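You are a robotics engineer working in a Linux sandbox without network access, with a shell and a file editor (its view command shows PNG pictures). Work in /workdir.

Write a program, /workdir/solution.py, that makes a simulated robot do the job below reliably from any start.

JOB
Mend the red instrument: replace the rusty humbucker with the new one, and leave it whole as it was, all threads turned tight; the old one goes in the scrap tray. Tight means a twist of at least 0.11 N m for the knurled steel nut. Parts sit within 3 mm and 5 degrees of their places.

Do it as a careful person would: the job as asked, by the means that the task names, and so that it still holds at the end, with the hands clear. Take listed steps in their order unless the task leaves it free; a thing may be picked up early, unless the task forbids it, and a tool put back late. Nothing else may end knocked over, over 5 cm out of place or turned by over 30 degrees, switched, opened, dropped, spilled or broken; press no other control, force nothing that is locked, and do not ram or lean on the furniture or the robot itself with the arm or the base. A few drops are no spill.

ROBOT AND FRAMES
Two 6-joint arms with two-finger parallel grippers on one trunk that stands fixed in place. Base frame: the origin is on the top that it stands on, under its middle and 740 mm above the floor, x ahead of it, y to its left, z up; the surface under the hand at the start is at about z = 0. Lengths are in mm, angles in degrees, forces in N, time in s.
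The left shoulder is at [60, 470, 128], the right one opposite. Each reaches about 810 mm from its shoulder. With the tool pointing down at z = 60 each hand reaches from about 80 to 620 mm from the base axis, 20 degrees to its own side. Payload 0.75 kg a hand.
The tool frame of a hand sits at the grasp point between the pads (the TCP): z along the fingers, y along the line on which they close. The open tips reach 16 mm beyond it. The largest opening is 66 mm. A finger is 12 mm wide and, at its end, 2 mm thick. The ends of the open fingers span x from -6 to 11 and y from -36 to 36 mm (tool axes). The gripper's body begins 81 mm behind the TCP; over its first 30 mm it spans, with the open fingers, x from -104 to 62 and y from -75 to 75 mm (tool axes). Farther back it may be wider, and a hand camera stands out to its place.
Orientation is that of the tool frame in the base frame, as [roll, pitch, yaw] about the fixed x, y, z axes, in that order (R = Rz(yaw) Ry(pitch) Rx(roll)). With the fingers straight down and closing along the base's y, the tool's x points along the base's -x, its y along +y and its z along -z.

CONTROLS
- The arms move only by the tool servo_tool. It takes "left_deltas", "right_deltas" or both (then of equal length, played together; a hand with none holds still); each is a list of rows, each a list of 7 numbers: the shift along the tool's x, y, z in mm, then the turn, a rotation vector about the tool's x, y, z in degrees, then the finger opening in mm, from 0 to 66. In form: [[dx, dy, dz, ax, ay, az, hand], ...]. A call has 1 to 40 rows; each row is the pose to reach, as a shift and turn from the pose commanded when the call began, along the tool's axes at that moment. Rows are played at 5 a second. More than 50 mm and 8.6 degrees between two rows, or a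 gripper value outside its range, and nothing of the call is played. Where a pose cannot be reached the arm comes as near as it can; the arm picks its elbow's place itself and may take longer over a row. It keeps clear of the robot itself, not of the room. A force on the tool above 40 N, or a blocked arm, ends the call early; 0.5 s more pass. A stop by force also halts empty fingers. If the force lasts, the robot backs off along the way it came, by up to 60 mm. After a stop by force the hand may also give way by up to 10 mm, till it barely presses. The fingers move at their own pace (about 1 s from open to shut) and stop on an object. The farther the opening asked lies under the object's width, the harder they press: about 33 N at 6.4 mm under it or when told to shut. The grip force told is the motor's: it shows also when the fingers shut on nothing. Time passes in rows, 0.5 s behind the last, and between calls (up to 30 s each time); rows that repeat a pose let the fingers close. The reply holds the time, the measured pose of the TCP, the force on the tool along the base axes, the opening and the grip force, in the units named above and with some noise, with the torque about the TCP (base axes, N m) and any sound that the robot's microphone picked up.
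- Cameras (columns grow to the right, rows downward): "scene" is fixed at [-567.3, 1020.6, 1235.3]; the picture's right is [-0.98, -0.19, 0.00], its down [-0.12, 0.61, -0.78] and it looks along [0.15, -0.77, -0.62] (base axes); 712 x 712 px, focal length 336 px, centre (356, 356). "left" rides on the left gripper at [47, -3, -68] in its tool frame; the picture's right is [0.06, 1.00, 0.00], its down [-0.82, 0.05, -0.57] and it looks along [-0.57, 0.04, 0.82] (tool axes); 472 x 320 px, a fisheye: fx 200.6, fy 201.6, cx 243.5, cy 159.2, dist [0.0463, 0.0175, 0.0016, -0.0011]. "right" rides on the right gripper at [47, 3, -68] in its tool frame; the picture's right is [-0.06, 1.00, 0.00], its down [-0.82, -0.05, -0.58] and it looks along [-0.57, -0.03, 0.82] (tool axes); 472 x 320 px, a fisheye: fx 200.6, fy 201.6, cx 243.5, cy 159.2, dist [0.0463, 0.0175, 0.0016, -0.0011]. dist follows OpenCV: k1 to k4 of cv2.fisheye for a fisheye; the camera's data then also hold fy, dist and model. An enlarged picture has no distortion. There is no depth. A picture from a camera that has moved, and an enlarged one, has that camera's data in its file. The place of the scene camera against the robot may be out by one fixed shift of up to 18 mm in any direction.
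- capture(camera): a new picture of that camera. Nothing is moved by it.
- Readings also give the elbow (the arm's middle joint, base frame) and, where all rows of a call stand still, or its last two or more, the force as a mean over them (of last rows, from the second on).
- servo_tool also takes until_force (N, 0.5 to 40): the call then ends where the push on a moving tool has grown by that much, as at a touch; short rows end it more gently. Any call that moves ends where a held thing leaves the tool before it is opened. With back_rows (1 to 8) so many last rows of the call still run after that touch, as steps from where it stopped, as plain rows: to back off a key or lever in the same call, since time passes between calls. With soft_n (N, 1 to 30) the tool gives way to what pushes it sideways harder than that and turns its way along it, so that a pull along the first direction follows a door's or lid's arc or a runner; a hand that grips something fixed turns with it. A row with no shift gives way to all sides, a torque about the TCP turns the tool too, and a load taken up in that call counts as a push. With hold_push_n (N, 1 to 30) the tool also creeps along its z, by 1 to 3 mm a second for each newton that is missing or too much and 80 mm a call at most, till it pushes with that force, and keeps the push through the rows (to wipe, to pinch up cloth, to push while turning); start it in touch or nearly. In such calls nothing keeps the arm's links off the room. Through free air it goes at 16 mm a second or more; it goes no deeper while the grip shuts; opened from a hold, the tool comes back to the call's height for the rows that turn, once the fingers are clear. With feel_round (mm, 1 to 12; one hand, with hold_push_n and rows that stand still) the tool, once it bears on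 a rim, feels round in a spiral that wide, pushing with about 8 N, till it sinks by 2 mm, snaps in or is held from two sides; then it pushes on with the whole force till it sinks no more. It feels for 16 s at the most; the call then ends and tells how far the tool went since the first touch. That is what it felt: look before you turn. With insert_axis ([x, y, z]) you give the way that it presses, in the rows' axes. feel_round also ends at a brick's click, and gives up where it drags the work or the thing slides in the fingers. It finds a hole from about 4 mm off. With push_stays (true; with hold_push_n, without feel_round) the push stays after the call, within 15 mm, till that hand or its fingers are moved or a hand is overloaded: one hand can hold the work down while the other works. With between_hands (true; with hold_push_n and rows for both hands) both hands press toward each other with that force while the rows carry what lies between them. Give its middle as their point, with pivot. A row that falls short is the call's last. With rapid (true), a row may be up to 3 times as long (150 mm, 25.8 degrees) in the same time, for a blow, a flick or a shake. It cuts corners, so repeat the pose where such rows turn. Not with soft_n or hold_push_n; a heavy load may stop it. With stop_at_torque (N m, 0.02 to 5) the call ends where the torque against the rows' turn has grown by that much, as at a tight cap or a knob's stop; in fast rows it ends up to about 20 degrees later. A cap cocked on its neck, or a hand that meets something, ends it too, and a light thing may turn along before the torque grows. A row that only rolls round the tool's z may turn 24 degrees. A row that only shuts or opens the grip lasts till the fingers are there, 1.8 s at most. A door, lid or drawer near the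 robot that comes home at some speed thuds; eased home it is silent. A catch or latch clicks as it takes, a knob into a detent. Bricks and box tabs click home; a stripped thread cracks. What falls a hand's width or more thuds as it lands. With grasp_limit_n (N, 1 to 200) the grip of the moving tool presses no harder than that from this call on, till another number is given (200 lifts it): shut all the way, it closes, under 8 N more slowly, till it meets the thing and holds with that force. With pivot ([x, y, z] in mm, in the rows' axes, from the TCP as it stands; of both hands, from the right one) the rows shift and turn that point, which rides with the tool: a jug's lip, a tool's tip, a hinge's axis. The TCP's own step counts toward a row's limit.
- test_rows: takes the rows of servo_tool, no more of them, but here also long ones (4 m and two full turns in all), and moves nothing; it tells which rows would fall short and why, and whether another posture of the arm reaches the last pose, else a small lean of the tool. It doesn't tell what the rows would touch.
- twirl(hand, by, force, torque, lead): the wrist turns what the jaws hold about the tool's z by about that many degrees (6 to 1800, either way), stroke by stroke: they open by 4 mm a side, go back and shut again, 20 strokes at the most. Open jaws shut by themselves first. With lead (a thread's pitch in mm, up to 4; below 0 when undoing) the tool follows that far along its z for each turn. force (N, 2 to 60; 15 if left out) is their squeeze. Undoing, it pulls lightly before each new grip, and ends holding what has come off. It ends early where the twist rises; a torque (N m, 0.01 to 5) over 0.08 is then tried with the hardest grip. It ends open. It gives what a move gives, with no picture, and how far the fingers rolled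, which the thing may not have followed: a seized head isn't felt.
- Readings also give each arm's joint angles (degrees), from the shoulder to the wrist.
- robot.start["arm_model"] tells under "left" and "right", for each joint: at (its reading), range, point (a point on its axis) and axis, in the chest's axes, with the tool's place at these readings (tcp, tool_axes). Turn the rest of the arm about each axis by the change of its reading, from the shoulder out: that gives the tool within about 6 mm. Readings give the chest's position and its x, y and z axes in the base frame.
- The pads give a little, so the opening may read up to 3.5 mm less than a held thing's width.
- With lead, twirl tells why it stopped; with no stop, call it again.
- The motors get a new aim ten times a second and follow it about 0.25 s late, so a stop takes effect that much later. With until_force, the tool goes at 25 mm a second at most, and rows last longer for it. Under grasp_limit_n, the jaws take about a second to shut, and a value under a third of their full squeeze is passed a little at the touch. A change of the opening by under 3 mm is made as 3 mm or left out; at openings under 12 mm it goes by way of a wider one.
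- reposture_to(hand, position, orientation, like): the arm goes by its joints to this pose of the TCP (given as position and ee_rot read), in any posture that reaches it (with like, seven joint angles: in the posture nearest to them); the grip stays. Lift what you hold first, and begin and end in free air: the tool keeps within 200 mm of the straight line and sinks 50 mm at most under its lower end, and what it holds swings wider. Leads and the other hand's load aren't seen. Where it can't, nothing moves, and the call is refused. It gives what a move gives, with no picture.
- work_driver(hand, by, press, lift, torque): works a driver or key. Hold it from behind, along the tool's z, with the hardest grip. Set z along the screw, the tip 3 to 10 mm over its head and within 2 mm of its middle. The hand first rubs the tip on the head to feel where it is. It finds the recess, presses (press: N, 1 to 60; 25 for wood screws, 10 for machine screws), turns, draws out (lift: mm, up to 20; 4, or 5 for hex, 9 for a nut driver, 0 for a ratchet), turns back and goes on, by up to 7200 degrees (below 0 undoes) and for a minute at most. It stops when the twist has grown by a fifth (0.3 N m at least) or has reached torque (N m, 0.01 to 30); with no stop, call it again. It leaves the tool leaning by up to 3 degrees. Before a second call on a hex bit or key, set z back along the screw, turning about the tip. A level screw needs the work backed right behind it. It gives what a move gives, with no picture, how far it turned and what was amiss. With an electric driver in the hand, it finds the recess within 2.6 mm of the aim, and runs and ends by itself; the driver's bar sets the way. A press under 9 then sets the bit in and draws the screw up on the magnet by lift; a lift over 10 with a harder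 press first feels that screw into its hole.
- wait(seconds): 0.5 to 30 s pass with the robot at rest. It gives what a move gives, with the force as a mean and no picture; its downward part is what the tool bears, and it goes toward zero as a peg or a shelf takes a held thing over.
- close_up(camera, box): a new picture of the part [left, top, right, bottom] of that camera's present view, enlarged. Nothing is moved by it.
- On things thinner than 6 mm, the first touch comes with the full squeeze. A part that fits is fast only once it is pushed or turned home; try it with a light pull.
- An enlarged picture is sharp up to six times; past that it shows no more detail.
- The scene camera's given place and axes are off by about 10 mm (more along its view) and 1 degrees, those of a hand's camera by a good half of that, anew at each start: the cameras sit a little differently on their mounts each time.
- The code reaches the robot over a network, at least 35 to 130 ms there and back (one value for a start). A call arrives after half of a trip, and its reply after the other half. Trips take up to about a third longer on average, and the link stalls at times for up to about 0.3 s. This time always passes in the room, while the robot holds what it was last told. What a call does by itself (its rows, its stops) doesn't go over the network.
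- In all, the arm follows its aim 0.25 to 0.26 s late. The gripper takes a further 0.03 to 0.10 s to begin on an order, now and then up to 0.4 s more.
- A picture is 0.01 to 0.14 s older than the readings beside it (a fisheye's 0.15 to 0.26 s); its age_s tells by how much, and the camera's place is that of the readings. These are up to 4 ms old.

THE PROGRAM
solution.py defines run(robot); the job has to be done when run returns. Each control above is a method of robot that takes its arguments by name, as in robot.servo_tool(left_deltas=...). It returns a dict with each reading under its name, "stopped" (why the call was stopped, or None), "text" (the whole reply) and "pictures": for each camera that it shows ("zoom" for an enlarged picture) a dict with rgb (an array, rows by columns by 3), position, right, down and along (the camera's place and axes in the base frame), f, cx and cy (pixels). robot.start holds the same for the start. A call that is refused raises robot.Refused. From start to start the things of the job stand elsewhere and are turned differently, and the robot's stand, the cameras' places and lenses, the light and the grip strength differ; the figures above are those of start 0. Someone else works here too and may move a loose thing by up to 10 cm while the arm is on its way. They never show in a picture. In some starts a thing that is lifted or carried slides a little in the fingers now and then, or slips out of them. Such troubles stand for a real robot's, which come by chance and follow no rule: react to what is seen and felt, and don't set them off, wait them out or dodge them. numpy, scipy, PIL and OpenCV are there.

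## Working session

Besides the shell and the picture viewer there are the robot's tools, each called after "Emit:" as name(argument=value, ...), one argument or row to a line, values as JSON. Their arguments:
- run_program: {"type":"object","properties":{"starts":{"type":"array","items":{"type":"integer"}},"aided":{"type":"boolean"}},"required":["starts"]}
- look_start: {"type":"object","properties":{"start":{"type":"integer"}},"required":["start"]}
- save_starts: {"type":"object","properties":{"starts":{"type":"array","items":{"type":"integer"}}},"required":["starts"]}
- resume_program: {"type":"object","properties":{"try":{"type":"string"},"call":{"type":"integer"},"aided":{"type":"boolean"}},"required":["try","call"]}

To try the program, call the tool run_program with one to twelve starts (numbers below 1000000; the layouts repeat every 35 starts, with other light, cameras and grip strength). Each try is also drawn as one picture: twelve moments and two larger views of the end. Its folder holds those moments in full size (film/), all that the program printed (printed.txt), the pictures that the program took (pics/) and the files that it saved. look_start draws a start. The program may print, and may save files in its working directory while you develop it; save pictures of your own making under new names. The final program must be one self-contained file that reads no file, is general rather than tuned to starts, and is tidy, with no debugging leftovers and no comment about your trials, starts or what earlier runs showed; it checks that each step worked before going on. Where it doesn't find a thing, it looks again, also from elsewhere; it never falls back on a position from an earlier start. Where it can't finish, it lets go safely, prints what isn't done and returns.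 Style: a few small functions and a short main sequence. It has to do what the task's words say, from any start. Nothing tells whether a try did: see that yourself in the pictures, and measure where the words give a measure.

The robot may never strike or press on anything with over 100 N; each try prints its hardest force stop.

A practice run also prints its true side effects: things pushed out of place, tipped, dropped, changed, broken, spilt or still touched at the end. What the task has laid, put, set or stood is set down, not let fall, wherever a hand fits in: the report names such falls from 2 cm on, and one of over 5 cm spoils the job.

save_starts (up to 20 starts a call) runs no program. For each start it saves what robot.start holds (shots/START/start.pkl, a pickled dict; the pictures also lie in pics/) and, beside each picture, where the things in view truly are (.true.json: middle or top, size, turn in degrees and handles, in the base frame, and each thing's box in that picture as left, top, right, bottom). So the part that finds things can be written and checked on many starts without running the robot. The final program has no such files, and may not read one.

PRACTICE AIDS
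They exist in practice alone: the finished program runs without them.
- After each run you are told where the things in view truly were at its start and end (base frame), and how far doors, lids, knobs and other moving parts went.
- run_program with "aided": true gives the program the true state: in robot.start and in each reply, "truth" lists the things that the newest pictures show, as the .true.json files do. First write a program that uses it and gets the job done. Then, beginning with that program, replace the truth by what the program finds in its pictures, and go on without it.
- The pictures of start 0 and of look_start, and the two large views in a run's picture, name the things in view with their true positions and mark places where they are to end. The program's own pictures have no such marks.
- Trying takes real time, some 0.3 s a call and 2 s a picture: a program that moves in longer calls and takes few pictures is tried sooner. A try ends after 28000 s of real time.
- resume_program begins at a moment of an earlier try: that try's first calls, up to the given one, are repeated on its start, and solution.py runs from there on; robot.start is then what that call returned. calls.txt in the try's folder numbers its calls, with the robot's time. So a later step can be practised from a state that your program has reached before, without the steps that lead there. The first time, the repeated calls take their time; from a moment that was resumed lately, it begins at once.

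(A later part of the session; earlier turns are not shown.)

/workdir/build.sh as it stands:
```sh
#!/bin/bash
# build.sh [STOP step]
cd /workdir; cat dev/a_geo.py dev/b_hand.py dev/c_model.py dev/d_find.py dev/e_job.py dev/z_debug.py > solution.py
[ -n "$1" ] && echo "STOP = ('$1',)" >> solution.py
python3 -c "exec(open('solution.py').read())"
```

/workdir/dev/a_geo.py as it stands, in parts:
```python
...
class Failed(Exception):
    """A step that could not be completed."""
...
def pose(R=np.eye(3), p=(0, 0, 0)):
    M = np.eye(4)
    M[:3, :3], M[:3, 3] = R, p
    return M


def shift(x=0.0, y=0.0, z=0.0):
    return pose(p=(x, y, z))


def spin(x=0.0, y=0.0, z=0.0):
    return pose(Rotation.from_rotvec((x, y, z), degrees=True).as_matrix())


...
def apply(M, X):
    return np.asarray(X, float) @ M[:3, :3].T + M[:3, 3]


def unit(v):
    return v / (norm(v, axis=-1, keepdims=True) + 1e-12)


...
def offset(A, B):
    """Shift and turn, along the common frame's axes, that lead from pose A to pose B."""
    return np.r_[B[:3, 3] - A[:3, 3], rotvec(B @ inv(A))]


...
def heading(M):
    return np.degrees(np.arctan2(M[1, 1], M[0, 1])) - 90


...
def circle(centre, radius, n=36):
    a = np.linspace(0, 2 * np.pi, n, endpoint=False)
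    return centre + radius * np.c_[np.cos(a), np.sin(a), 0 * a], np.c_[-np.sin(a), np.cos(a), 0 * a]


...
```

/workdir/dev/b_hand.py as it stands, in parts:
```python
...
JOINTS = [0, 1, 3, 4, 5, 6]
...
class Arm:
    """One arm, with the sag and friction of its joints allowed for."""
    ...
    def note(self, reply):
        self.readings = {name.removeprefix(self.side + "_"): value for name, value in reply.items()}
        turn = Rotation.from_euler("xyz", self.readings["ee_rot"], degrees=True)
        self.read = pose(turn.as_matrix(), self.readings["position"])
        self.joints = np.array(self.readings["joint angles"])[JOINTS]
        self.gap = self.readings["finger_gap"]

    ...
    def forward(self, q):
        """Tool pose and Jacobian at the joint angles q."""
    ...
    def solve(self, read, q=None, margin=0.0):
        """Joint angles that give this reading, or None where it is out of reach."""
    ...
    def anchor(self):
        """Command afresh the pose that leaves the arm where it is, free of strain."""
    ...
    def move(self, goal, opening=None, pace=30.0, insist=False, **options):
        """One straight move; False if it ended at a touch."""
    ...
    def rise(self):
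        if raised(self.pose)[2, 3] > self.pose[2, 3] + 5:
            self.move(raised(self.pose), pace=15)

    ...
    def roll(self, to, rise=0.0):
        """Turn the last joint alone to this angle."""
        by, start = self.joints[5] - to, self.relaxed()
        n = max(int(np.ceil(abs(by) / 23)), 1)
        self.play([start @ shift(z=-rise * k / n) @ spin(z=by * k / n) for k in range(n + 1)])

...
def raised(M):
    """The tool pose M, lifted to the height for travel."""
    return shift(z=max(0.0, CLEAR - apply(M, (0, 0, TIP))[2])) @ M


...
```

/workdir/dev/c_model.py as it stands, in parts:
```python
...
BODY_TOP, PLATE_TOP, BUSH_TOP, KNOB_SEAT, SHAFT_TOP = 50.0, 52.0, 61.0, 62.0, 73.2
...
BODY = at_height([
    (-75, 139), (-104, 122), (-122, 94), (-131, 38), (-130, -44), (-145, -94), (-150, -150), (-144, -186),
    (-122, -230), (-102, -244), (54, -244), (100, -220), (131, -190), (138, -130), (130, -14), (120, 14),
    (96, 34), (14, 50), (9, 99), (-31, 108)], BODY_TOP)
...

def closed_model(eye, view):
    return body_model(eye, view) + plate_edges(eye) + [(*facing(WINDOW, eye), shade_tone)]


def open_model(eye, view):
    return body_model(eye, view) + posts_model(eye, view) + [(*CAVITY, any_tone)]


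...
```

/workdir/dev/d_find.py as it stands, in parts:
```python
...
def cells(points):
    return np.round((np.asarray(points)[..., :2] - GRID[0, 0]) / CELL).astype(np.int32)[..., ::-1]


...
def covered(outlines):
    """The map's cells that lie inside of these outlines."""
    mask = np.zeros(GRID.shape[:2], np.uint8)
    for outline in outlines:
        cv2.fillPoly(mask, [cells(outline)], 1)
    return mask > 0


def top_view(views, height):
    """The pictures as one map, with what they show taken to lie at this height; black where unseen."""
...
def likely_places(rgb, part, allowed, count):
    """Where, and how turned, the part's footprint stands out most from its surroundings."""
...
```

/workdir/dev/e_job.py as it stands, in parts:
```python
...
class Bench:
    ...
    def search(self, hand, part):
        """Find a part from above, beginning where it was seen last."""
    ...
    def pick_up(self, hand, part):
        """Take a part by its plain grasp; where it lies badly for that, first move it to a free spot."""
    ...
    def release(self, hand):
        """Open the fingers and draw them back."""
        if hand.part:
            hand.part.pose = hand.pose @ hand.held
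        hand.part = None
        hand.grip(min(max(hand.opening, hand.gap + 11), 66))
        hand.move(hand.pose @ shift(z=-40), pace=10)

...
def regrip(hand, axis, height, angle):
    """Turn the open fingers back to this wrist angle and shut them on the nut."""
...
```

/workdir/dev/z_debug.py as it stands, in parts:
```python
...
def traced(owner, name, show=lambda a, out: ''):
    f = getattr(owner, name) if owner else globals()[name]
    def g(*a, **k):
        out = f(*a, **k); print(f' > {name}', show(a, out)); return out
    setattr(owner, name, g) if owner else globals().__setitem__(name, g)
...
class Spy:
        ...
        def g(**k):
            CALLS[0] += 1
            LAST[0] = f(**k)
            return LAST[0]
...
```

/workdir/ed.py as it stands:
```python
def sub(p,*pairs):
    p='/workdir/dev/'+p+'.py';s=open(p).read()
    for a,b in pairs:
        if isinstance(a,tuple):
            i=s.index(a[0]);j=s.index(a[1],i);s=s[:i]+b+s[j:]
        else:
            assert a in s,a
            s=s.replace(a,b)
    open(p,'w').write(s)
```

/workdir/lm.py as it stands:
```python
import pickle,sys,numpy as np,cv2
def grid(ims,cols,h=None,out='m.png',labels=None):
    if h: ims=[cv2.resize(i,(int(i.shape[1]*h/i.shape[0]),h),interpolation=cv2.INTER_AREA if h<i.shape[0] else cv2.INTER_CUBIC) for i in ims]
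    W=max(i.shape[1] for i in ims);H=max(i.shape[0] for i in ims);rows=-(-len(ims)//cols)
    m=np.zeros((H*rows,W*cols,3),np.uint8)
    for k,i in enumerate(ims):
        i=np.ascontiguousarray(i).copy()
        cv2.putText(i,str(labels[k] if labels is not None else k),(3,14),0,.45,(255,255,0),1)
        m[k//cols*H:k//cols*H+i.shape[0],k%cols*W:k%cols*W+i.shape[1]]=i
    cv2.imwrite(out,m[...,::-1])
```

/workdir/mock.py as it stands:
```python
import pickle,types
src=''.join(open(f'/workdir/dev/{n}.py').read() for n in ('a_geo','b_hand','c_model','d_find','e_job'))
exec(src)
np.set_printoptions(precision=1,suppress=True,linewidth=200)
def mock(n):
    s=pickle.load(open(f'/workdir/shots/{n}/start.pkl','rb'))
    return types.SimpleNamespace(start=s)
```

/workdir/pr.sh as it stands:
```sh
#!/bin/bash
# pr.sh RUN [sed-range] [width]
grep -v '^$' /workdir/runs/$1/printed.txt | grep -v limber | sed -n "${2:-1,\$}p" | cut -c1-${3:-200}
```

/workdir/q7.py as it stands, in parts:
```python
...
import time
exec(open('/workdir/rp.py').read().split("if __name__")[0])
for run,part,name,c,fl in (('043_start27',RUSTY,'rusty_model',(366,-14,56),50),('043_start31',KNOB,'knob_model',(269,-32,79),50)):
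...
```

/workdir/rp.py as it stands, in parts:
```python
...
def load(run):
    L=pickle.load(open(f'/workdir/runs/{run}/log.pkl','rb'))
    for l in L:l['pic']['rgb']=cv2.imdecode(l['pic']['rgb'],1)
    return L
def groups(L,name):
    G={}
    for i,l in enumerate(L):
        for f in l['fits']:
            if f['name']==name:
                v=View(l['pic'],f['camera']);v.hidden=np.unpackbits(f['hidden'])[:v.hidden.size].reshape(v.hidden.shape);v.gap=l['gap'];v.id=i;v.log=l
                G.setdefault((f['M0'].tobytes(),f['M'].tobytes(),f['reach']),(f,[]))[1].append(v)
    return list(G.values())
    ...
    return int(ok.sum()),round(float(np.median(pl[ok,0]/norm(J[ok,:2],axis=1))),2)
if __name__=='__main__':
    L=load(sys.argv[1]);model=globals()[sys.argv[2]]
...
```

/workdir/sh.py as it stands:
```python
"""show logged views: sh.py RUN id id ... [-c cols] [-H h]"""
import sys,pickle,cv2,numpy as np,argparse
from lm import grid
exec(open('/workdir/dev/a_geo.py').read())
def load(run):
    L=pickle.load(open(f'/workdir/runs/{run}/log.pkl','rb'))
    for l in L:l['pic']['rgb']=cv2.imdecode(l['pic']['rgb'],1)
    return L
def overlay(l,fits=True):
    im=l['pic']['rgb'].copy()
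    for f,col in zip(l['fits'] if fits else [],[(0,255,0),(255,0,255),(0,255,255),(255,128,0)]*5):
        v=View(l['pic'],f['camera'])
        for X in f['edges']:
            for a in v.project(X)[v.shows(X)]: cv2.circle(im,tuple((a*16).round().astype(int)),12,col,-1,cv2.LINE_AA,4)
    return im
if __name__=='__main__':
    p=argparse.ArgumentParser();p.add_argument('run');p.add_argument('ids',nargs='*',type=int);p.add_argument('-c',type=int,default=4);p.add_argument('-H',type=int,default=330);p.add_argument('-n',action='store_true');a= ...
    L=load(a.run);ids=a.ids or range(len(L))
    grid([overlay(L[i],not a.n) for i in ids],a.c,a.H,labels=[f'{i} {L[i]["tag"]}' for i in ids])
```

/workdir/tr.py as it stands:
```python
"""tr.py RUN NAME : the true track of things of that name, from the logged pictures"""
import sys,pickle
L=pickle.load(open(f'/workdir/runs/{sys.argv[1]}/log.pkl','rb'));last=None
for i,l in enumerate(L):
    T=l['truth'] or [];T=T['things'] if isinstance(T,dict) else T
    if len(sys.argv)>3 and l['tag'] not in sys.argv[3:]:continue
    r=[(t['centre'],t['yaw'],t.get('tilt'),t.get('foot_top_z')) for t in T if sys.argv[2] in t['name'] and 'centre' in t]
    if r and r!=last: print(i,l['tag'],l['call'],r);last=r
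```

```bash
cd /workdir
./pr.sh 044_start27 | grep -v '   fit' | cut -c1-170 | tail -12; echo; ./pr.sh 044_start27 | grep -v '   fit' | grep -B4 -A3 'Trying again: the right\|Trying again: the scr\|Trying again: the new' | cut -c1-190; ./pr.sh 044_start31 | grep -v '   fit' | cut -c1-170 | tail -12
```

```text
  l travel [280.4 120.9 200. ] miss [-0.3 -0.1 -0.7] [-0.1  0.2  0. ] gap 65.7 c833 
 > fix True [-0.48 -0.4   3.76 -1.59 -0.02  1.72]
 > search nut [ 280.8   70.9   63.2 -184.6  178.1]
 > choose_grasp [280.8  70.9  63.2 -34.6 178.1] [  9.36   0.11 -28.25  -0.   135.    -0.  ] 28.0
  l travel [250.  181.8 200. ] miss [ 0.5  0.3 -4.1] [ 0.6 -0.1 -0.3] gap 65.7 c850 
  l travel [250.  181.8 200. ] miss [0.1 1.1 0.3] [ 0.  -0.1  0.1] gap 65.7 c851 
 > fix True [-1.53  0.57  1.3  -2.7   0.34  1.  ]
 > free_spot [206.  178.    0.    0.3   0. ]
Trying again: the left hand fell short of its goal
  l grip at [240.1 109.4 139.6] j6 71.8 F [-0.6, -2.2, -1.0] Tz 0.01 gap 38.6 c858 
FAILED nut0 the left hand fell short of its goal ||  ['run', 'do_up_nut', 'handle', 'release', 'move', 'move', 'rows', 'play']
. . . . . 

 > fix True [ 4.81  3.03  4.74 -2.04 -0.17  1.66]
  l feel [436.1   4.6  70.8] miss [-2.  -0.5 -0.9] [ 0.1  0.3 -0.1] gap 27.1 c358 
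  l reach [436.1   4.6  70.8] miss [ 0.5  0.2 -0.1] [-0.  -0.1 -0.1] gap 27.1 c359 
  l grip at [437.    5.4  71. ] j6 -55.9 F [1.3, -0.7, 1.1] Tz -0.07 gap 11.2 c360 
Trying again: the scratch plate slipped out of the fingers
  l grip at [436.8   6.7  93.1] j6 -53.9 F [-1.6, 2.5, -1.1] Tz 0.04 gap 10.9 c363 
  l release [436.6  26.5 127.9] miss [0.8 0.7 2.1] [-0.3 -0.4  0.1] gap 10.9 c364 
  l rise [435.8  25.7 134. ] miss [-0.6 -0.3 -0.5] [-0.3 -0.   0.1] gap 10.9 c365 
--
  r travel [195.5  15.7 136. ] miss [-0.2 -0.1  5.8] [ 0.6 -0.4 -0.2] gap 45.5 c436 
 > tune right sag [-0.   -1.06 -0.57 -0.04 -0.06 -0.08] friction [0.09 0.75 0.37 0.17 0.19 0.14]
  r travel [195.5  15.7  93.3] miss [-0.9 -0.1 -0.6] [-0.   0.4 -0.1] gap 45.5 c442 
  r travel [194.3  18.2  50. ] miss [-1.  -0.7 -0.5] [-0.2  0.2 -0.2] gap 45.5 c444 
Trying again: the new humbucker is not where it was
  r grip at [195.5  18.7  49.8] j6 -13.9 F [-1.7, -3.5, 0.2] Tz 0.02 gap 56.4 c446 
  r release [195.6  19.4  89.8] miss [-0.6  0.8  2. ] [ 0.1 -0.   0. ] gap 56.4 c447 
  r rise [196.1  18.6 136. ] miss [-0.4 -0.4  5.3] [ 0.6 -0.2  0. ] gap 56.4 c448 
--
  r reach [370.7  -7.1  88.5] miss [0.5 0.9 1.7] [ 0.2 -0.1  0.2] gap 37.6 c534 
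 > fix True [ 6.    3.91 -3.77 -1.65  0.45 -1.46]
 > see_held True [ 0.52  0.12 -1.44 -0.27  0.02 -0.11]
  r feel [371.3  -7.5  88.1] miss [2.  0.9 1.7] [-0.  -1.2  0.2] gap 37.6 c539 stopped in row 3 (right hand): the force on the tool changed by as much as was asked; the commanded pose now li
Trying again: the right hand met something on its way
  r rise [369.3  -8.4 136. ] miss [0.5 1.8 2.5] [ 0.2 -0.1 -0. ] gap 37.6 c540 
  r travel [371.3  -7.5 108.1] miss [-0.3  0.5  5.5] [ 0.3 -0.2  0.3] gap 37.6 c541 
 > fix True [ 5.88  3.5  -3.09 -1.51 -0.36 -1.49]
  r travel [265.  -84.9 136. ] miss [ 1.7 -1.1  5.3] [ 0.6 -0.2 -0. ] gap 27.7 c294 
 > tune right sag [ 0.08 -0.97 -0.44 -0.    0.11  0.09] friction [0.11 0.73 0.42 0.2  0.25 0.17]
  r travel [265.  -84.9 116. ] miss [ 0.2 -0.4  0.6] [ 0.1  0.1 -0.1] gap 27.7 c300 
 > fix True [ 3.97 -4.76 -1.83 -3.04 -1.15  3.5 ]
  r travel [265.  -84.9  88. ] miss [ 0.7 -0.5 -0.2] [-0.1  0.1  0.2] gap 27.7 c303 
 > fix True [ 3.36 -5.46 -2.06 -2.89 -0.95  3.64]
  r feel [265.  -84.9  72. ] miss [-0.6 -0.6  0.8] [ 0.2  0.1 -0.1] gap 27.7 c306 
  r grip at [265.5 -84.4  71.1] j6 64.1 F [1.0, 2.4, 1.1] Tz 0.04 gap 27.7 c307 
Trying again: the right hand fell short of its goal
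  r grip at [264.6 -85.4  71. ] j6 175.3 F [-0.2, -1.4, -2.2] Tz -0.01 gap 38.9 c310 
FAILED undo2 the right hand cannot reach [265. -85. 111.] ||  ['run', 'undo_nut', 'take_off', 'handle', 'release', 'move', 'move']
. . . . . 
```

```bash
cd /workdir && python3 - <<'E'
import pickle,numpy as np
np.set_printoptions(precision=1,suppress=True,linewidth=200)
M=pickle.load(open('runs/044_start27/moves.pkl','rb'))
for m in M[-5:]:print(m['by'],m['read'][:3,3],m['aim'][:3,3],m['q'],m['qa'],m['text'][:200])
E
tail -14 runs/044_start27/calls.txt | cut -c1-330; ./pr.sh 044_start8 | sed -n '/== supplies/,$p' | grep -v '   fit' | cut -c1-150 | tail -22
```

```text
move [281.1 119.8 199.9] [282.9 118.4 205.7] [54.8 16.  74.6  6.1 97.1 54.4] [54.5 15.9 73.6  6.5 97.5 54.2] 
move [281.6 119.3 198.9] [283.7 117.5 203.8] [54.8 16.3 74.4  6.1 97.2 54.4] [54.5 16.  73.8  6.5 96.9 54.1] 
move [250.  181.9 200.3] [250.  182.3 207.9] [ 64.4  -6.7 104.3 -14.   76.8  65.4] [ 64.6  -8.  104.4 -14.5  76.4  65.6] 
move [250.4 181.1 195.9] [250.8 180.7 198.5] [ 64.5  -6.2 104.5 -14.2  76.5  65.2] [ 64.7  -6.5 104.5 -14.5  76.3  65.1] 
grip [241.6 108.8 138.3] [242.5 106.6 147.6] [ 76.7  -3.2 120.4 -42.9  43.3  71.9] [ 76.7  -4.  119.8 -43.   43.5  71.9] 
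847 1075.1 s test_rows
848 1075.2 s test_rows
849 1075.2 s test_rows
850 1077.2 s servo_tool
851 1078.4 s servo_tool
852 1078.4 s close_up
853 1078.5 s close_up
854 1078.7 s test_rows
855 1078.8 s test_rows
856 1081.5 s servo_tool
857 1082.3 s reposture_to
858 1083.5 s servo_tool
859 1084.4 s servo_tool
860 1085.2 s reposture_to
 > fix True [-14.21  -2.36  -5.26   3.07   2.5    0.63]
 > search scrap tray [ 369.3 -392.1   -8.9   68.4    5.8]
  r travel [ 260. -260.  200.] miss [ 0.8  1.  -1.5] [-0.1 -0.1 -0.1] gap 65.5 c69 
  r travel [ 260. -260.  200.] miss [ 0.4 -0.2  1. ] [ 0.2 -0.2  0. ] gap 65.5 c70 
 > fix True [-14.36  -0.39  -2.41   3.06   2.69   0.88]
  r travel [ 260. -310.  200.] miss [0.6 0.7 0.7] [ 0.2 -0.1 -0.4] gap 65.5 c81 
  r travel [ 260. -310.  200.] miss [-0.1 -0.4  0.2] [-0.   0.1  0.3] gap 65.5 c82 
 > fix True [-11.08   3.76   0.92   4.83   0.96   0.22]
  r travel [ 330. -220.  200.] miss [0.7 0.4 3.5] [ 0.5 -0.5 -0.1] gap 65.5 c93 
  r travel [ 330. -220.  200.] miss [-0.5 -1.2 -0. ] [-0.2 -0.1  0.1] gap 65.5 c94 
 > fix True [-13.84  -2.47  -5.14   3.02   2.49   0.68]
  r travel [ 260. -130.  200.] miss [ 1.3 -0.6  1. ] [ 0.2 -0.2 -0. ] gap 65.5 c105 
  r travel [ 260. -130.  200.] miss [-2.2 -0.8  0.9] [-0.2  0.2  0.1] gap 65.5 c106 
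 > fix True [-13.81   0.19   0.47   3.21   3.     0.89]
  r travel [ 260. -390.  200.] miss [ 1.5 -0.1 -2.6] [-0.2  0.5  0.1] gap 65.5 c117 
  r travel [ 260. -390.  200.] miss [-0.2 -0.5  0.2] [ 0.  -0.   0.1] gap 65.5 c118 
 > fix True [-7.83  3.55  2.28  4.55  0.09  0.67]
  r travel [ 350. -390.  200.] miss [ 0.4 -1.1  0.2] [ 0.3 -0.2 -0.1] gap 65.5 c129 
  r travel [ 350. -390.  200.] miss [ 0.6 -0.5 -1. ] [ 0.1  0.3 -0.4] gap 65.5 c130 
 > fix True [-9.45  1.96 -1.44  4.01 -0.33  0.31]
FAILED supplies the new humbucker is nowhere to be seen || 2.87 times; it has an f, cx and cy of its own ['run', 'find_supplies', 'g', 'search']
. . . . . 
```

```bash
cd /workdir && ./pr.sh 044_start8 | sed -n '/search scrap tray/,$p' | grep 'fit new' | awk '{print $3,$5}' | tr '\n' ' ' | cut -c1-700; rm -f m.png; python3 sh.py 044_start8 17 18 19 20 21 22 23 24 27 28 -c 5 -H 250 -n
```

```text
#[26] 0.15 #[27] 0.23 #[28] 0.06 #[29] 0.30 #[30] 0.24 #[31] 0.21 #[32] 0.18 #[33] 0.00 #[36] 0.00 #[37] 0.10 #[38] 0.22 #[39] 0.00 #[40] 0.36 #[41] 0.01 #[42] 0.08 #[43] 0.00 #[46] 0.30 #[47] 0.00 #[48] 0.29 #[49] 0.28 #[50] 0.28 #[51] 0.31 #[52] 0.13 #[53] 0.19 #[56] 0.17 #[57] 0.15 #[58] 0.30 #[59] 0.32 #[60] 0.21 #[61] 0.10 #[62] 0.14 #[63] 0.11 #[66] 0.29 #[67] 0.21 #[68] 0.00 #[69] 0.23 #[70] 0.00 #[71] 0.18 #[72] 0.26 #[73] 0.07 #[76] 0.37 #[77] 0.25 #[78] 0.17 #[79] 0.12 #[80] 0.00 #[81] 0.17 #[82] 0.19 #[83] 0.13 
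```

View /workdir/m.png

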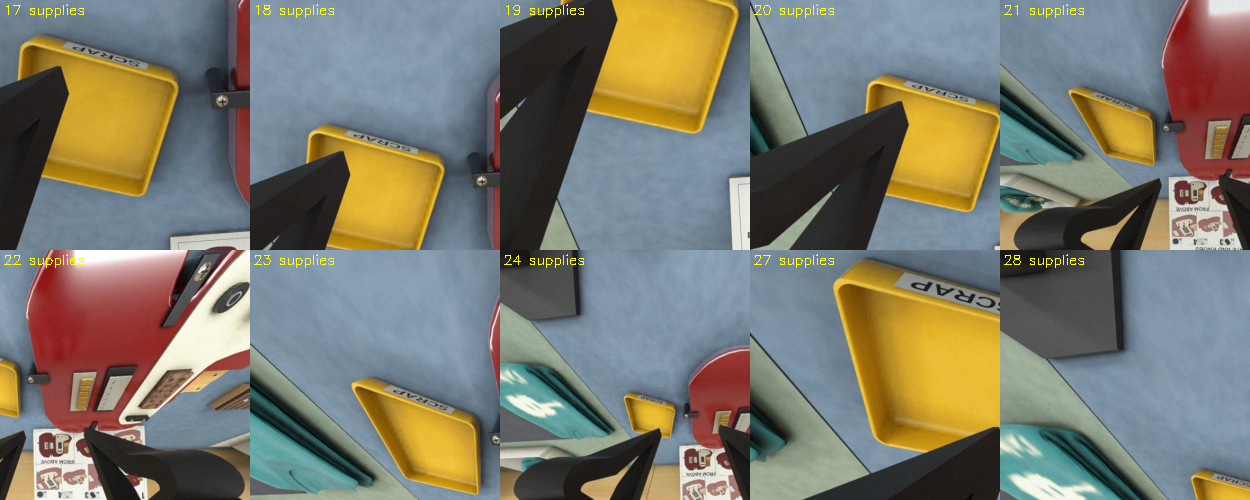

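```bash
cd /workdir && cat > q8.py <<'E'
"""top views of lookouts with candidates: q8.py RUN PART x y ids"""
import sys
exec(open('/workdir/rp.py').read().split("if __name__")[0])
from lm import grid
run,part,c=sys.argv[1],globals()[sys.argv[2]],np.array(sys.argv[3:5],float)
L=load(run);gy=-62.6 if int(run.split('start')[1])%35==31 else -12.6
gs={g[1][0].id:g for n in ('closed_model','open_model') for g in groups(L,n)};ims=[]
for i in map(int,sys.argv[5:]):
    f,vs=gs[i];G=f['M0'];T=shift(365.4,gy,0)@inv(G)
    for v in vs:v.camera=T@((G@inv(f['M'])) if f['share']>.68 else np.eye(4))@v.camera
    body=covered([apply(T@G,BODY)]);rgb=top_view(vs,body*BODY_TOP+0.8*part.top);im=rgb.astype(np.uint8)
    for k,M in enumerate(likely_places(rgb,part,~body,8)):cv2.putText(im,str(k),tuple(map(int,cells(M[:2,3]))),0,.4,(0,255,0))
    cv2.circle(im,tuple(map(int,cells(c))),25,(255,0,255))
    ims.append(im[:260,:330] if c[1]<0 else im[:260,230:560])
grid(ims,3,330)
E
rm -f m.png; python3 q8.py 044_start8 NEW 78 -312 24 34 44 54 64 74
```

```text
(no output)
```

View /workdir/m.png

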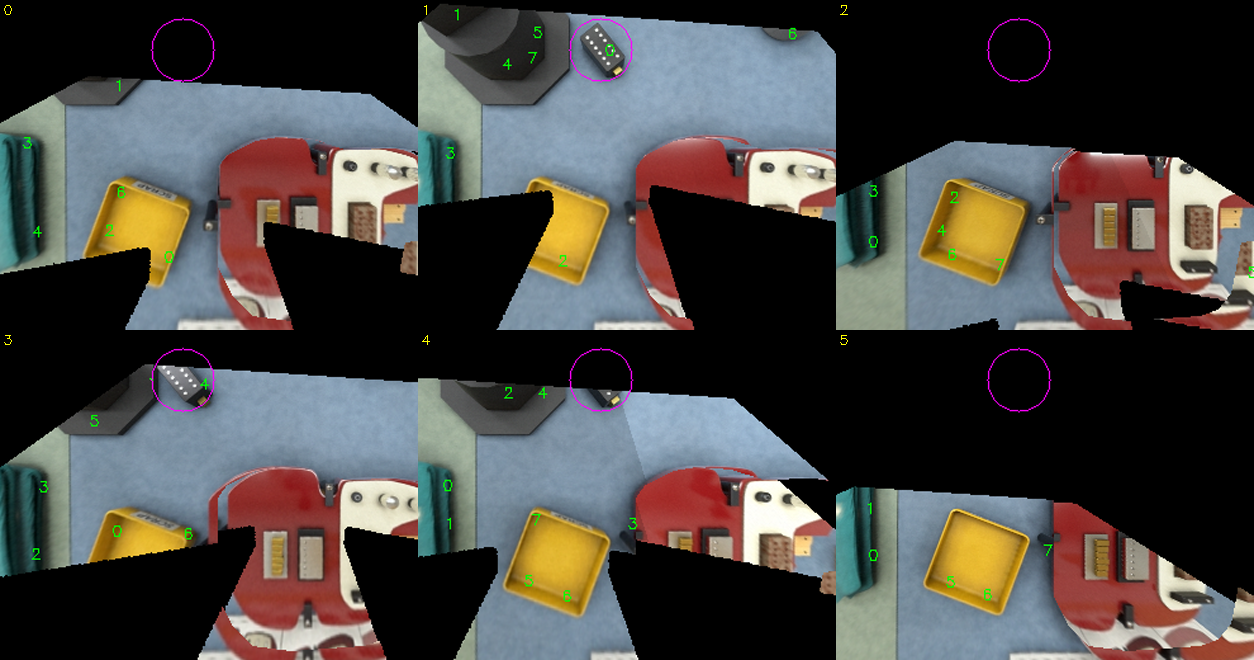

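```bash
cd /workdir && python3 - <<'E'
from ed import sub
sub('d_find',('((0, 0, 15), (0, 50, -10), (70, -40, 25), (0, -130, 0), (0, 130, 0), (90, 130, 25))',
 '((0, 0, 15), (0, 20, -32), (70, -40, 25), (0, -130, 0), (0, 130, -10),\n                         (0, -130, -32), (90, 130, 25))'),
(('    tilts = [(0, 0, 0)','        lying = spin(z=heading(M))'),'''    tilts = [tilt * way for tilt in part.tilts if part.pose is not None for way in circle(0, 1, 8)[0]]
    for tilt in [(0, 0, 0), *tilts]:
'''),
('    directions = circle(0, 1, 8)[0]\n',''))
sub('c_model',('''    width: float = 0.0  ''','''    tilts: tuple = ()               # how it may lie after a fall
    width: float = 0.0  '''),
('(0, 180), 37.4','(0, 180), (25,), 37.4'),('ANY_TURN, 16.0','ANY_TURN, (25, 90), 16.0'),('ANY_TURN, 20.0','ANY_TURN, (25, 90, 180), 20.0'),('(0,), 11.2','(0,), (12,), 11.2'))
sub('b_hand',
(('        self.rest = np.array','        self.note(start)'),'''        self.tool = chest @ pose(Rotation.from_matrix(np.array(arm["tool_axes"]).T).as_matrix(), arm["tcp"])
        axes = unit(np.array(arm["axis"])[JOINTS]) @ chest[:3, :3].T
        self.sense = np.r_[np.ones(5), -np.sign(axes[5] @ self.tool[:3, 2])]    # both wrists undo as they count up
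        self.axes, self.rest = axes * self.sense[:, None], np.array(arm["at"])[JOINTS] * self.sense
        self.limits = np.array(arm["range"])[JOINTS]
        self.pivots = apply(chest, arm["point"])[JOINTS]
'''),
('["joint angles"])[JOINTS]\n','["joint angles"])[JOINTS] * self.sense\n'),
(('    def twist(self','\n\ndef raised'),''),
('''(raised(goal), goal @ shift(z=-60), goal @ shift(z=4))]''','''(shift(x=-8) @ raised(goal), goal @ shift(z=-60), goal @ shift(z=4))]'''))
sub('e_job',(('def tightening_stroke','# ---------------------------------------------------------------- the steps'),'''def screw_down(hand, axis):
    """Turn a nut down its thread, in small steps once it resists; returns the twist that it took."""
    twists, taken = [0.0], 0.0
    for stroke in range(12):
        regrip(hand, axis, PLATE_TOP + max(6.5 - 0.9 * stroke, 2.5), 165)
        if stroke < 5:
            hand.roll(-165, rise=-0.9)
        while hand.joints[5] > -160:
            before, step = hand.pose, 4 if max(twists[-4:]) > 0.06 else 12
            hand.roll(hand.joints[5] - step, rise=-step / 360)
            twists.append(hand.readings["wrist_torque"][2] - FRICTION_TORQUE)
            taken = max(taken, np.mean(twists[-2:]))
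            slips = abs((inv(before) @ hand.pose)[0, 3]) > 0.5 or len(twists) > 3 and twists[-1] < twists[-2] - 0.09
            if taken > 1.6 * TIGHT or taken > TIGHT and slips:
                return taken
    return taken


'''),
(('        nut.pose, idle, tries','        hand.anchor()'),'''        nut.pose = nut.seat
        twist = screw_down(hand, axis)
'''),
('twist < 0.115','twist < TIGHT'),
('''# ---------------------------------------------------------------- handling parts
''','''# ---------------------------------------------------------------- handling parts

TIGHT = 0.115                       # N m
FRICTION_TORQUE = 0.025             # what the turning wrist reads without a load

'''),
(('        for _ in range(8):\n            try:','        raise Failed(f"the {part.name} got away'),'''        for attempt in range(8):
            try:
                if attempt and hand.part is not part:
                    self.release(hand)
                    self.search(hand, part)
                if hand.part is not part:
                    self.pick_up(hand, part)
                elif attempt:
                    hand.rise()
                return deliver()
            except (Lost, Blocked) as trouble:
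                print("Trying again:", trouble)
'''),
('''        hand.move(hand.pose @ shift(z=-40), pace=10)
''','''        if raised(hand.pose)[2, 3] > hand.pose[2, 3] + 15:
            hand.move(hand.pose @ shift(z=-40), pace=10)
'''))
sub('z_debug',("traced(None, 'tightening_stroke', lambda a, o: f'{o:.3f} idle {np.median(a[1]):.3f}')","traced(None, 'screw_down', lambda a, o: f'{o:.3f}')"))
E
./build.sh; cat > sm.sh <<'E'
#!/bin/bash
# sm.sh RUNPREFIX : one line per start + troubles
for d in /workdir/runs/$1_start*; do echo "$(basename $d): $(grep -E 'FAILED|FINISHED' $d/printed.txt | head -1 | cut -c1-260) [$(grep '^==' $d/printed.txt | tail -1)] $(grep '> screw_down' $d/printed.txt | awk '{printf "%s ",$3}') $(grep -c 'heard: snap' $d/printed.txt) snaps $(grep -o 'heard: [a-z ]*' $d/printed.txt | grep -v snap | tr '\n' ' ')"; awk '/^== /{t=$2} /^Trying|fix False|see_held False/{print "   ",t,$0}' $d/printed.txt | cut -c1-100 | sed 's/False.*/False/' | uniq -c; grep -A25 'CRASH' $d/printed.txt | grep -v '^$' | tail -7; done
E
python3 - <<'E'
exec(open('/workdir/mock.py').read())
r=mock(0)
for s in('left','right'):
    a=Arm(r,s);print(a.sense,a.joints,a.limits[5],offset(a.forward(a.joints)[0],a.read),a.solve(a.read@spin(z=30)))
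E
```

```text
[1. 1. 1. 1. 1. 1.] [-0.2 -3.9 93.2  0.1 91.6 -0.2] [-175.  175.] [ 0.  -0.5  0.5 -0.  -0.1 -0. ] [ -0.1  -3.9  93.2   0.1  91.6 -30.2]
[ 1.  1.  1.  1.  1. -1.] [ 10.4   0.4  86.9   0.   93.5 -10.3] [-175.  175.] [-0.   0.3 -0.   0.   0.1  0. ] [ 10.4   0.4  86.9   0.1  93.5 -40.3]
```

Emit:
run_program(
  starts=[27,31,8,1,18,6],
  aided=true,
)

```text
start 27: the program ran to its end; ended at 1414 s after 1097 calls; force stops 0; side effects: none; picture: runs/046_start27/film.png
truly, at the start (base frame, mm): new humbucker middle [191.0, 10.0, 14.0], turned -4.0 degrees; scratch plate middle [349.0, 17.0, 58.0], turned -90.0 degrees; knurled steel nut middle [277.0, 65.0, 56.0], turned -90.0 degrees; knurled steel nut middle [270.0, 15.0, 56.0], turned -90.0 degrees; knurled steel nut middle [266.0, -33.0, 56.0], turned -90.0 degrees; dome knob middle [277.0, 65.0, 71.0], turned -90.0 degrees; dome knob middle [270.0, 15.0, 71.0], turned -90.0 degrees; rusty humbucker middle [366.0, -13.0, 50.0], turned -90.0 degrees; scrap tray top [204.0, -309.0, 4.0], turned 125.0 degrees; scrap tray middle [204.0, -309.0, 15.0], turned 125.0 degrees; bass tuner middle [202.0, 325.0, 28.0], turned -92.0 degrees; leaflet middle [605.0, -102.0, 133.0], turned -87.0 degrees
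truly, at the end (base frame, mm): new humbucker middle [367.0, -14.0, 50.0], turned -90.0 degrees; scratch plate middle [349.0, 16.0, 58.0], turned -90.0 degrees; knurled steel nut middle [277.0, 65.0, 56.0], turned -90.0 degrees; knurled steel nut middle [270.0, 15.0, 56.0], turned -56.0 degrees; knurled steel nut middle [266.0, -33.0, 56.0], turned -85.0 degrees; dome knob middle [277.0, 65.0, 71.0], turned -91.0 degrees; dome knob middle [270.0, 15.0, 71.0], turned -89.0 degrees; rusty humbucker middle [195.0, -316.0, 18.0], turned -145.0 degrees; scrap tray top [204.0, -309.0, 4.0], turned 125.0 degrees; scrap tray middle [204.0, -309.0, 15.0], turned 125.0 degrees; bass tuner middle [202.0, 325.0, 28.0], turned -92.0 degrees; bass tuner middle [204.0, 440.0, 28.0], turned -88.0 degrees; bass neck middle [415.0, 566.0, 13.0], turned -90.0 degrees; leaflet middle [605.0, -102.0, 133.0], turned -87.0 degrees; bass tuner middle [201.0, 555.0, 28.0], turned -94.0 degrees; folded teal t-shirt middle [324.0, -648.0, 31.0], turned -89.0 degrees

start 31: the program ran to its end; ended at 1705 s after 1292 calls; force stops 1, the hardest at 59 N; side effects: none; picture: runs/046_start31/film.png
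truly, at the start (base frame, mm): new humbucker middle [137.0, -188.0, 14.0], turned 26.0 degrees; scratch plate middle [349.0, -33.0, 58.0], turned -90.0 degrees; knurled steel nut middle [266.0, -83.0, 56.0], turned -90.0 degrees; rusty humbucker middle [366.0, -63.0, 50.0], turned -90.0 degrees; scrap tray top [287.0, -438.0, 4.0], turned 53.0 degrees; bass neck middle [415.0, 516.0, 13.0], turned -90.0 degrees; scrap tray middle [287.0, -438.0, 15.0], turned 53.0 degrees; bass tuner middle [201.0, 505.0, 28.0], turned -94.0 degrees; bass tuner middle [204.0, 390.0, 28.0], turned -88.0 degrees; folded teal t-shirt middle [324.0, -698.0, 31.0], turned -89.0 degrees; bass tuner middle [204.0, 620.0, 28.0], turned -87.0 degrees; leaflet middle [605.0, 707.0, 133.0], turned -90.0 degrees; folded teal t-shirt middle [327.0, -694.0, 10.0], turned -91.0 degrees; bass tuner middle [202.0, 275.0, 28.0], turned -92.0 degrees; leaflet middle [608.0, -117.0, 133.0], turned -85.0 degrees
truly, at the end (base frame, mm): new humbucker middle [366.0, -63.0, 50.0], turned 90.0 degrees; scratch plate middle [348.0, -32.0, 58.0], turned -90.0 degrees; knurled steel nut middle [277.0, 15.0, 56.0], turned -98.0 degrees; knurled steel nut middle [270.0, -35.0, 56.0], turned 169.0 degrees; knurled steel nut middle [266.0, -83.0, 56.0], turned 85.0 degrees; dome knob middle [277.0, 15.0, 71.0], turned -93.0 degrees; dome knob middle [270.0, -35.0, 71.0], turned -94.0 degrees; rusty humbucker middle [279.0, -428.0, 18.0], turned 144.0 degrees; scrap tray top [287.0, -438.0, 4.0], turned 53.0 degrees; bass tuner middle [202.0, 275.0, 28.0], turned -92.0 degrees; scrap tray middle [287.0, -438.0, 15.0], turned 53.0 degrees; bass tuner middle [204.0, 390.0, 28.0], turned -88.0 degrees; bass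 neck middle [415.0, 516.0, 13.0], turned -90.0 degrees; bass tuner middle [201.0, 505.0, 28.0], turned -94.0 degrees; leaflet middle [608.0, -117.0, 133.0], turned -85.0 degrees; bass tuner middle [204.0, 620.0, 28.0], turned -87.0 degrees

start 8: the program ran to its end; ended at 1471 s after 1157 calls; force stops 0; side effects: none; picture: runs/046_start8/film.png
truly, at the start (base frame, mm): new humbucker middle [78.0, -312.0, 14.0], turned -51.0 degrees; scratch plate middle [349.0, 17.0, 58.0], turned -90.0 degrees; knurled steel nut middle [277.0, 65.0, 56.0], turned -90.0 degrees; knurled steel nut middle [270.0, 15.0, 56.0], turned -90.0 degrees; knurled steel nut middle [266.0, -33.0, 56.0], turned -90.0 degrees; dome knob middle [277.0, 65.0, 71.0], turned -90.0 degrees; dome knob middle [270.0, 15.0, 71.0], turned -90.0 degrees; rusty humbucker middle [366.0, -13.0, 50.0], turned -90.0 degrees; scrap tray top [362.0, -381.0, 4.0], turned -111.0 degrees; scrap tray middle [362.0, -381.0, 15.0], turned -111.0 degrees; folded teal t-shirt middle [324.0, -648.0, 31.0], turned -89.0 degrees; folded teal t-shirt middle [327.0, -644.0, 10.0], turned -91.0 degrees; bass tuner middle [202.0, 325.0, 28.0], turned -92.0 degrees; leaflet middle [622.0, -113.0, 133.0], turned -89.0 degrees
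truly, at the end (base frame, mm): new humbucker middle [366.0, -13.0, 50.0], turned -90.0 degrees; scratch plate middle [349.0, 16.0, 58.0], turned -90.0 degrees; knurled steel nut middle [277.0, 65.0, 56.0], turned -98.0 degrees; knurled steel nut middle [270.0, 15.0, 56.0], turned -144.0 degrees; knurled steel nut middle [266.0, -33.0, 56.0], turned -103.0 degrees; dome knob middle [277.0, 65.0, 71.0], turned -88.0 degrees; dome knob middle [270.0, 15.0, 71.0], turned -96.0 degrees; rusty humbucker middle [349.0, -383.0, 18.0], turned 158.0 degrees; scrap tray top [362.0, -381.0, 4.0], turned -111.0 degrees; scrap tray middle [362.0, -381.0, 15.0], turned -111.0 degrees; bass tuner middle [202.0, 325.0, 28.0], turned -92.0 degrees; bass tuner middle [204.0, 440.0, 28.0], turned -88.0 degrees; bass neck middle [415.0, 566.0, 13.0], turned -90.0 degrees; leaflet middle [622.0, -113.0, 133.0], turned -89.0 degrees; bass tuner middle [201.0, 555.0, 28.0], turned -94.0 degrees; folded teal t-shirt middle [324.0, -648.0, 31.0], turned -89.0 degrees

start 1: the program ran to its end; ended at 1247 s after 997 calls; force stops 0; side effects: none; picture: runs/046_start1/film.png
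truly, at the start (base frame, mm): new humbucker middle [253.0, -275.0, 14.0], turned 87.0 degrees; scratch plate middle [349.0, 17.0, 58.0], turned -90.0 degrees; knurled steel nut middle [277.0, 65.0, 56.0], turned -90.0 degrees; knurled steel nut middle [270.0, 15.0, 56.0], turned -90.0 degrees; knurled steel nut middle [266.0, -33.0, 56.0], turned -90.0 degrees; dome knob middle [277.0, 65.0, 71.0], turned -90.0 degrees; dome knob middle [270.0, 15.0, 71.0], turned -90.0 degrees; rusty humbucker middle [366.0, -13.0, 50.0], turned -90.0 degrees; leaflet middle [623.0, -112.0, 133.0], turned -92.0 degrees; scrap tray middle [519.0, -424.0, 15.0], turned -85.0 degrees; bass tuner middle [202.0, 325.0, 28.0], turned -92.0 degrees
truly, at the end (base frame, mm): new humbucker middle [366.0, -13.0, 50.0], turned 90.0 degrees; scratch plate middle [349.0, 18.0, 58.0], turned -90.0 degrees; knurled steel nut middle [277.0, 65.0, 56.0], turned -84.0 degrees; knurled steel nut middle [270.0, 15.0, 56.0], turned -146.0 degrees; knurled steel nut middle [127.0, 253.0, 4.0], turned -75.0 degrees; dome knob middle [246.0, 179.0, 9.0], turned -91.0 degrees; dome knob middle [227.0, 132.0, 9.0], turned -91.0 degrees; rusty humbucker middle [506.0, -429.0, 18.0], turned -176.0 degrees; scrap tray top [519.0, -424.0, 4.0], turned -85.0 degrees; bass tuner middle [202.0, 325.0, 28.0], turned -92.0 degrees; scrap tray middle [519.0, -424.0, 15.0], turned -85.0 degrees; leaflet middle [623.0, -112.0, 133.0], turned -92.0 degrees; bass tuner middle [204.0, 440.0, 28.0], turned -88.0 degrees; folded teal t-shirt middle [324.0, -648.0, 31.0], turned -89.0 degrees; folded teal t-shirt middle [327.0, -644.0, 10.0], turned -91.0 degrees

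start 18: the program ran to its end; ended at 97 s after 136 calls; force stops 0; side effects: none; picture: runs/046_start18/film.png
truly, at the start (base frame, mm): new humbucker middle [61.0, -158.0, 14.0], turned 154.0 degrees; scratch plate middle [349.0, 17.0, 58.0], turned -90.0 degrees; knurled steel nut middle [277.0, 65.0, 56.0], turned -90.0 degrees; knurled steel nut middle [270.0, 15.0, 56.0], turned -90.0 degrees; knurled steel nut middle [266.0, -33.0, 56.0], turned -90.0 degrees; dome knob middle [277.0, 65.0, 71.0], turned -90.0 degrees; dome knob middle [270.0, 15.0, 71.0], turned -90.0 degrees; rusty humbucker middle [366.0, -13.0, 50.0], turned -90.0 degrees; scrap tray top [320.0, -390.0, 4.0], turned 10.0 degrees; scrap tray middle [320.0, -390.0, 15.0], turned 10.0 degrees; bass tuner middle [202.0, 325.0, 28.0], turned -92.0 degrees; leaflet middle [600.0, -168.0, 133.0], turned -91.0 degrees
truly, at the end (base frame, mm): new humbucker middle [61.0, -158.0, 14.0], turned 154.0 degrees; scratch plate middle [349.0, 17.0, 58.0], turned -90.0 degrees; knurled steel nut middle [266.0, -33.0, 56.0], turned -90.0 degrees; dome knob middle [277.0, 65.0, 71.0], turned -90.0 degrees; dome knob middle [270.0, 15.0, 71.0], turned -90.0 degrees; rusty humbucker middle [366.0, -13.0, 50.0], turned -90.0 degrees; scrap tray top [320.0, -390.0, 4.0], turned 10.0 degrees; scrap tray middle [320.0, -390.0, 15.0], turned 10.0 degrees; bass tuner middle [202.0, 325.0, 28.0], turned -92.0 degrees; bass tuner middle [204.0, 440.0, 28.0], turned -88.0 degrees; folded teal t-shirt middle [324.0, -648.0, 31.0], turned -89.0 degrees; folded teal t-shirt middle [327.0, -644.0, 10.0], turned -91.0 degrees; leaflet middle [600.0, -168.0, 133.0], turned -91.0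 degrees; bass neck middle [415.0, 566.0, 13.0], turned -90.0 degrees; bass tuner middle [201.0, 555.0, 28.0], turned -94.0 degrees

start 6: the program ran to its end; ended at 1368 s after 1096 calls; force stops 0; side effects: none; picture: runs/046_start6/film.png
truly, at the start (base frame, mm): new humbucker middle [273.0, -289.0, 14.0], turned 98.0 degrees; scratch plate middle [349.0, 17.0, 58.0], turned -90.0 degrees; knurled steel nut middle [277.0, 65.0, 56.0], turned -90.0 degrees; knurled steel nut middle [270.0, 15.0, 56.0], turned -90.0 degrees; knurled steel nut middle [266.0, -33.0, 56.0], turned -90.0 degrees; dome knob middle [277.0, 65.0, 71.0], turned -90.0 degrees; dome knob middle [270.0, 15.0, 71.0], turned -90.0 degrees; rusty humbucker middle [366.0, -13.0, 50.0], turned -90.0 degrees; scrap tray top [364.0, -426.0, 4.0], turned -88.0 degrees; bass neck middle [415.0, 566.0, 13.0], turned -90.0 degrees; scrap tray middle [364.0, -426.0, 15.0], turned -88.0 degrees; bass tuner middle [204.0, 440.0, 28.0], turned -88.0 degrees; bass tuner middle [201.0, 555.0, 28.0], turned -94.0 degrees; bass tuner middle [202.0, 325.0, 28.0], turned -92.0 degrees; leaflet middle [617.0, -191.0, 133.0], turned -93.0 degrees; bass tuner middle [204.0, 670.0, 28.0], turned -87.0 degrees
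truly, at the end (base frame, mm): new humbucker middle [365.0, -13.0, 50.0], turned 90.0 degrees; scratch plate middle [348.0, 17.0, 58.0], turned -90.0 degrees; knurled steel nut middle [277.0, 65.0, 56.0], turned -67.0 degrees; knurled steel nut middle [270.0, 15.0, 56.0], turned -67.0 degrees; knurled steel nut middle [266.0, -33.0, 56.0], turned -149.0 degrees; dome knob middle [277.0, 65.0, 71.0], turned -92.0 degrees; dome knob middle [270.0, 15.0, 71.0], turned -59.0 degrees; rusty humbucker middle [358.0, -424.0, 18.0], turned -178.0 degrees; scrap tray top [364.0, -426.0, 4.0], turned -88.0 degrees; bass tuner middle [202.0, 325.0, 28.0], turned -92.0 degrees; scrap tray middle [364.0, -426.0, 15.0], turned -88.0 degrees; bass tuner middle [204.0, 440.0, 28.0], turned -88.0 degrees; leaflet middle [617.0, -191.0, 133.0], turned -93.0 degrees; bass neck middle [415.0, 566.0, 13.0], turned -90.0 degrees; bass tuner middle [201.0, 555.0, 28.0], turned -94.0 degrees; folded teal t-shirt middle [324.0, -648.0, 31.0], turned -89.0 degrees
```

```bash
cd /workdir; ./sm.sh 046; python3 tr.py 046_start1 nut nut2 | cut -c1-260 | head; ./pr.sh 046_start1 | sed -n '/== nut2/,$p' | grep -v '   fit' | cut -c1-150 | tail -8
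```

```text
046_start1: FAILED nut2 the nut lies out of the left hand's reach || left hand would fall short: row 2, 3 (row 2: the arm would meet the robot's body; short by 25.0 mm and 0.0 degrees; no clear posture reaches the last pose from here) ['run', 'do_up_nut', 'handle', 'pick_ [== nut2 call 888] 0.185 0.205  0 snaps heard: pop heard: pop 
      1     supplies  > fix False
      1     nut2 Trying again: the nut is not where it was
      1     nut2  > fix False
      1     nut2 Trying again: the nut is not where it was
      1     nut2  > fix False
046_start18: FAILED supplies the new humbucker is nowhere to be seen || 7.25 times; it has an f, cx and cy of its own ['run', 'find_supplies', 'g', 'search'] [== supplies call 41]  0 snaps 
      2     supplies  > fix False
046_start27: FINISHED [== clear call 1089] 0.180 0.190 0.130  2 snaps heard: pop heard: pop 
      1     new Trying again: the right hand fell short of its goal
      1     nut1 Trying again: the nut is not where it was
046_start31: FINISHED [== clear call 1284] 0.120 0.200 0.165  2 snaps heard: pop heard: pop 
      2     refit Trying again: the left hand met something on its way
      1     nut1 Trying again: the left hand met something on its way
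046_start6: FINISHED [== clear call 1088] 0.205 0.185 0.195  2 snaps heard: pop heard: pop 
046_start8: FINISHED [== clear call 1149] 0.205 0.190 0.225  2 snaps heard: pop heard: pop 
      1     lift Trying again: the scratch plate slipped out of the fingers
      2     lift  > fix False
153 nut2 898 [([277.0, 65.0, 56.0], -84.0, 0, [52.0, 60.0]), ([270.0, 15.0, 56.0], -146.0, 0, [52.0, 60.0]), ([200.0, 220.0, 4.0], -70.0, 0, [0.0, 8.0])]
154 nut2 900 [([277.0, 65.0, 56.0], -84.0, 0, [52.0, 60.0]), ([270.0, 15.0, 56.0], -146.0, 0, [52.0, 60.0]), ([127.0, 253.0, 4.0], -75.0, 0, [0.0, 8.0])]
 > fix True [ 1.13 -0.67  2.95 -2.04 -1.58  3.42]
  l travel [250.  110.3 200. ] miss [-1.5 -0.1  2.7] [-0.3 -0.3  0.1] gap 65.9 c970 
 > tune left sag [ 0.07 -0.83 -0.61  0.    0.22 -0.07] friction [0.09 0.63 0.34 0.23 0.26 0.14]
  l travel [250.  110.3 200. ] miss [-0.4  0.9 -0.8] [-0.   0.2  0.1] gap 65.9 c976 
 > fix True [ 1.31 -0.4   1.02 -0.28 -1.73  4.21]
 > search nut [159.4 431.2  -4.2  -3.7  46. ]
FAILED nut2 the nut lies out of the left hand's reach || left hand would fall short: row 2, 3 (row 2: the arm would meet the robot's body; short by 25
. . . . . 
```

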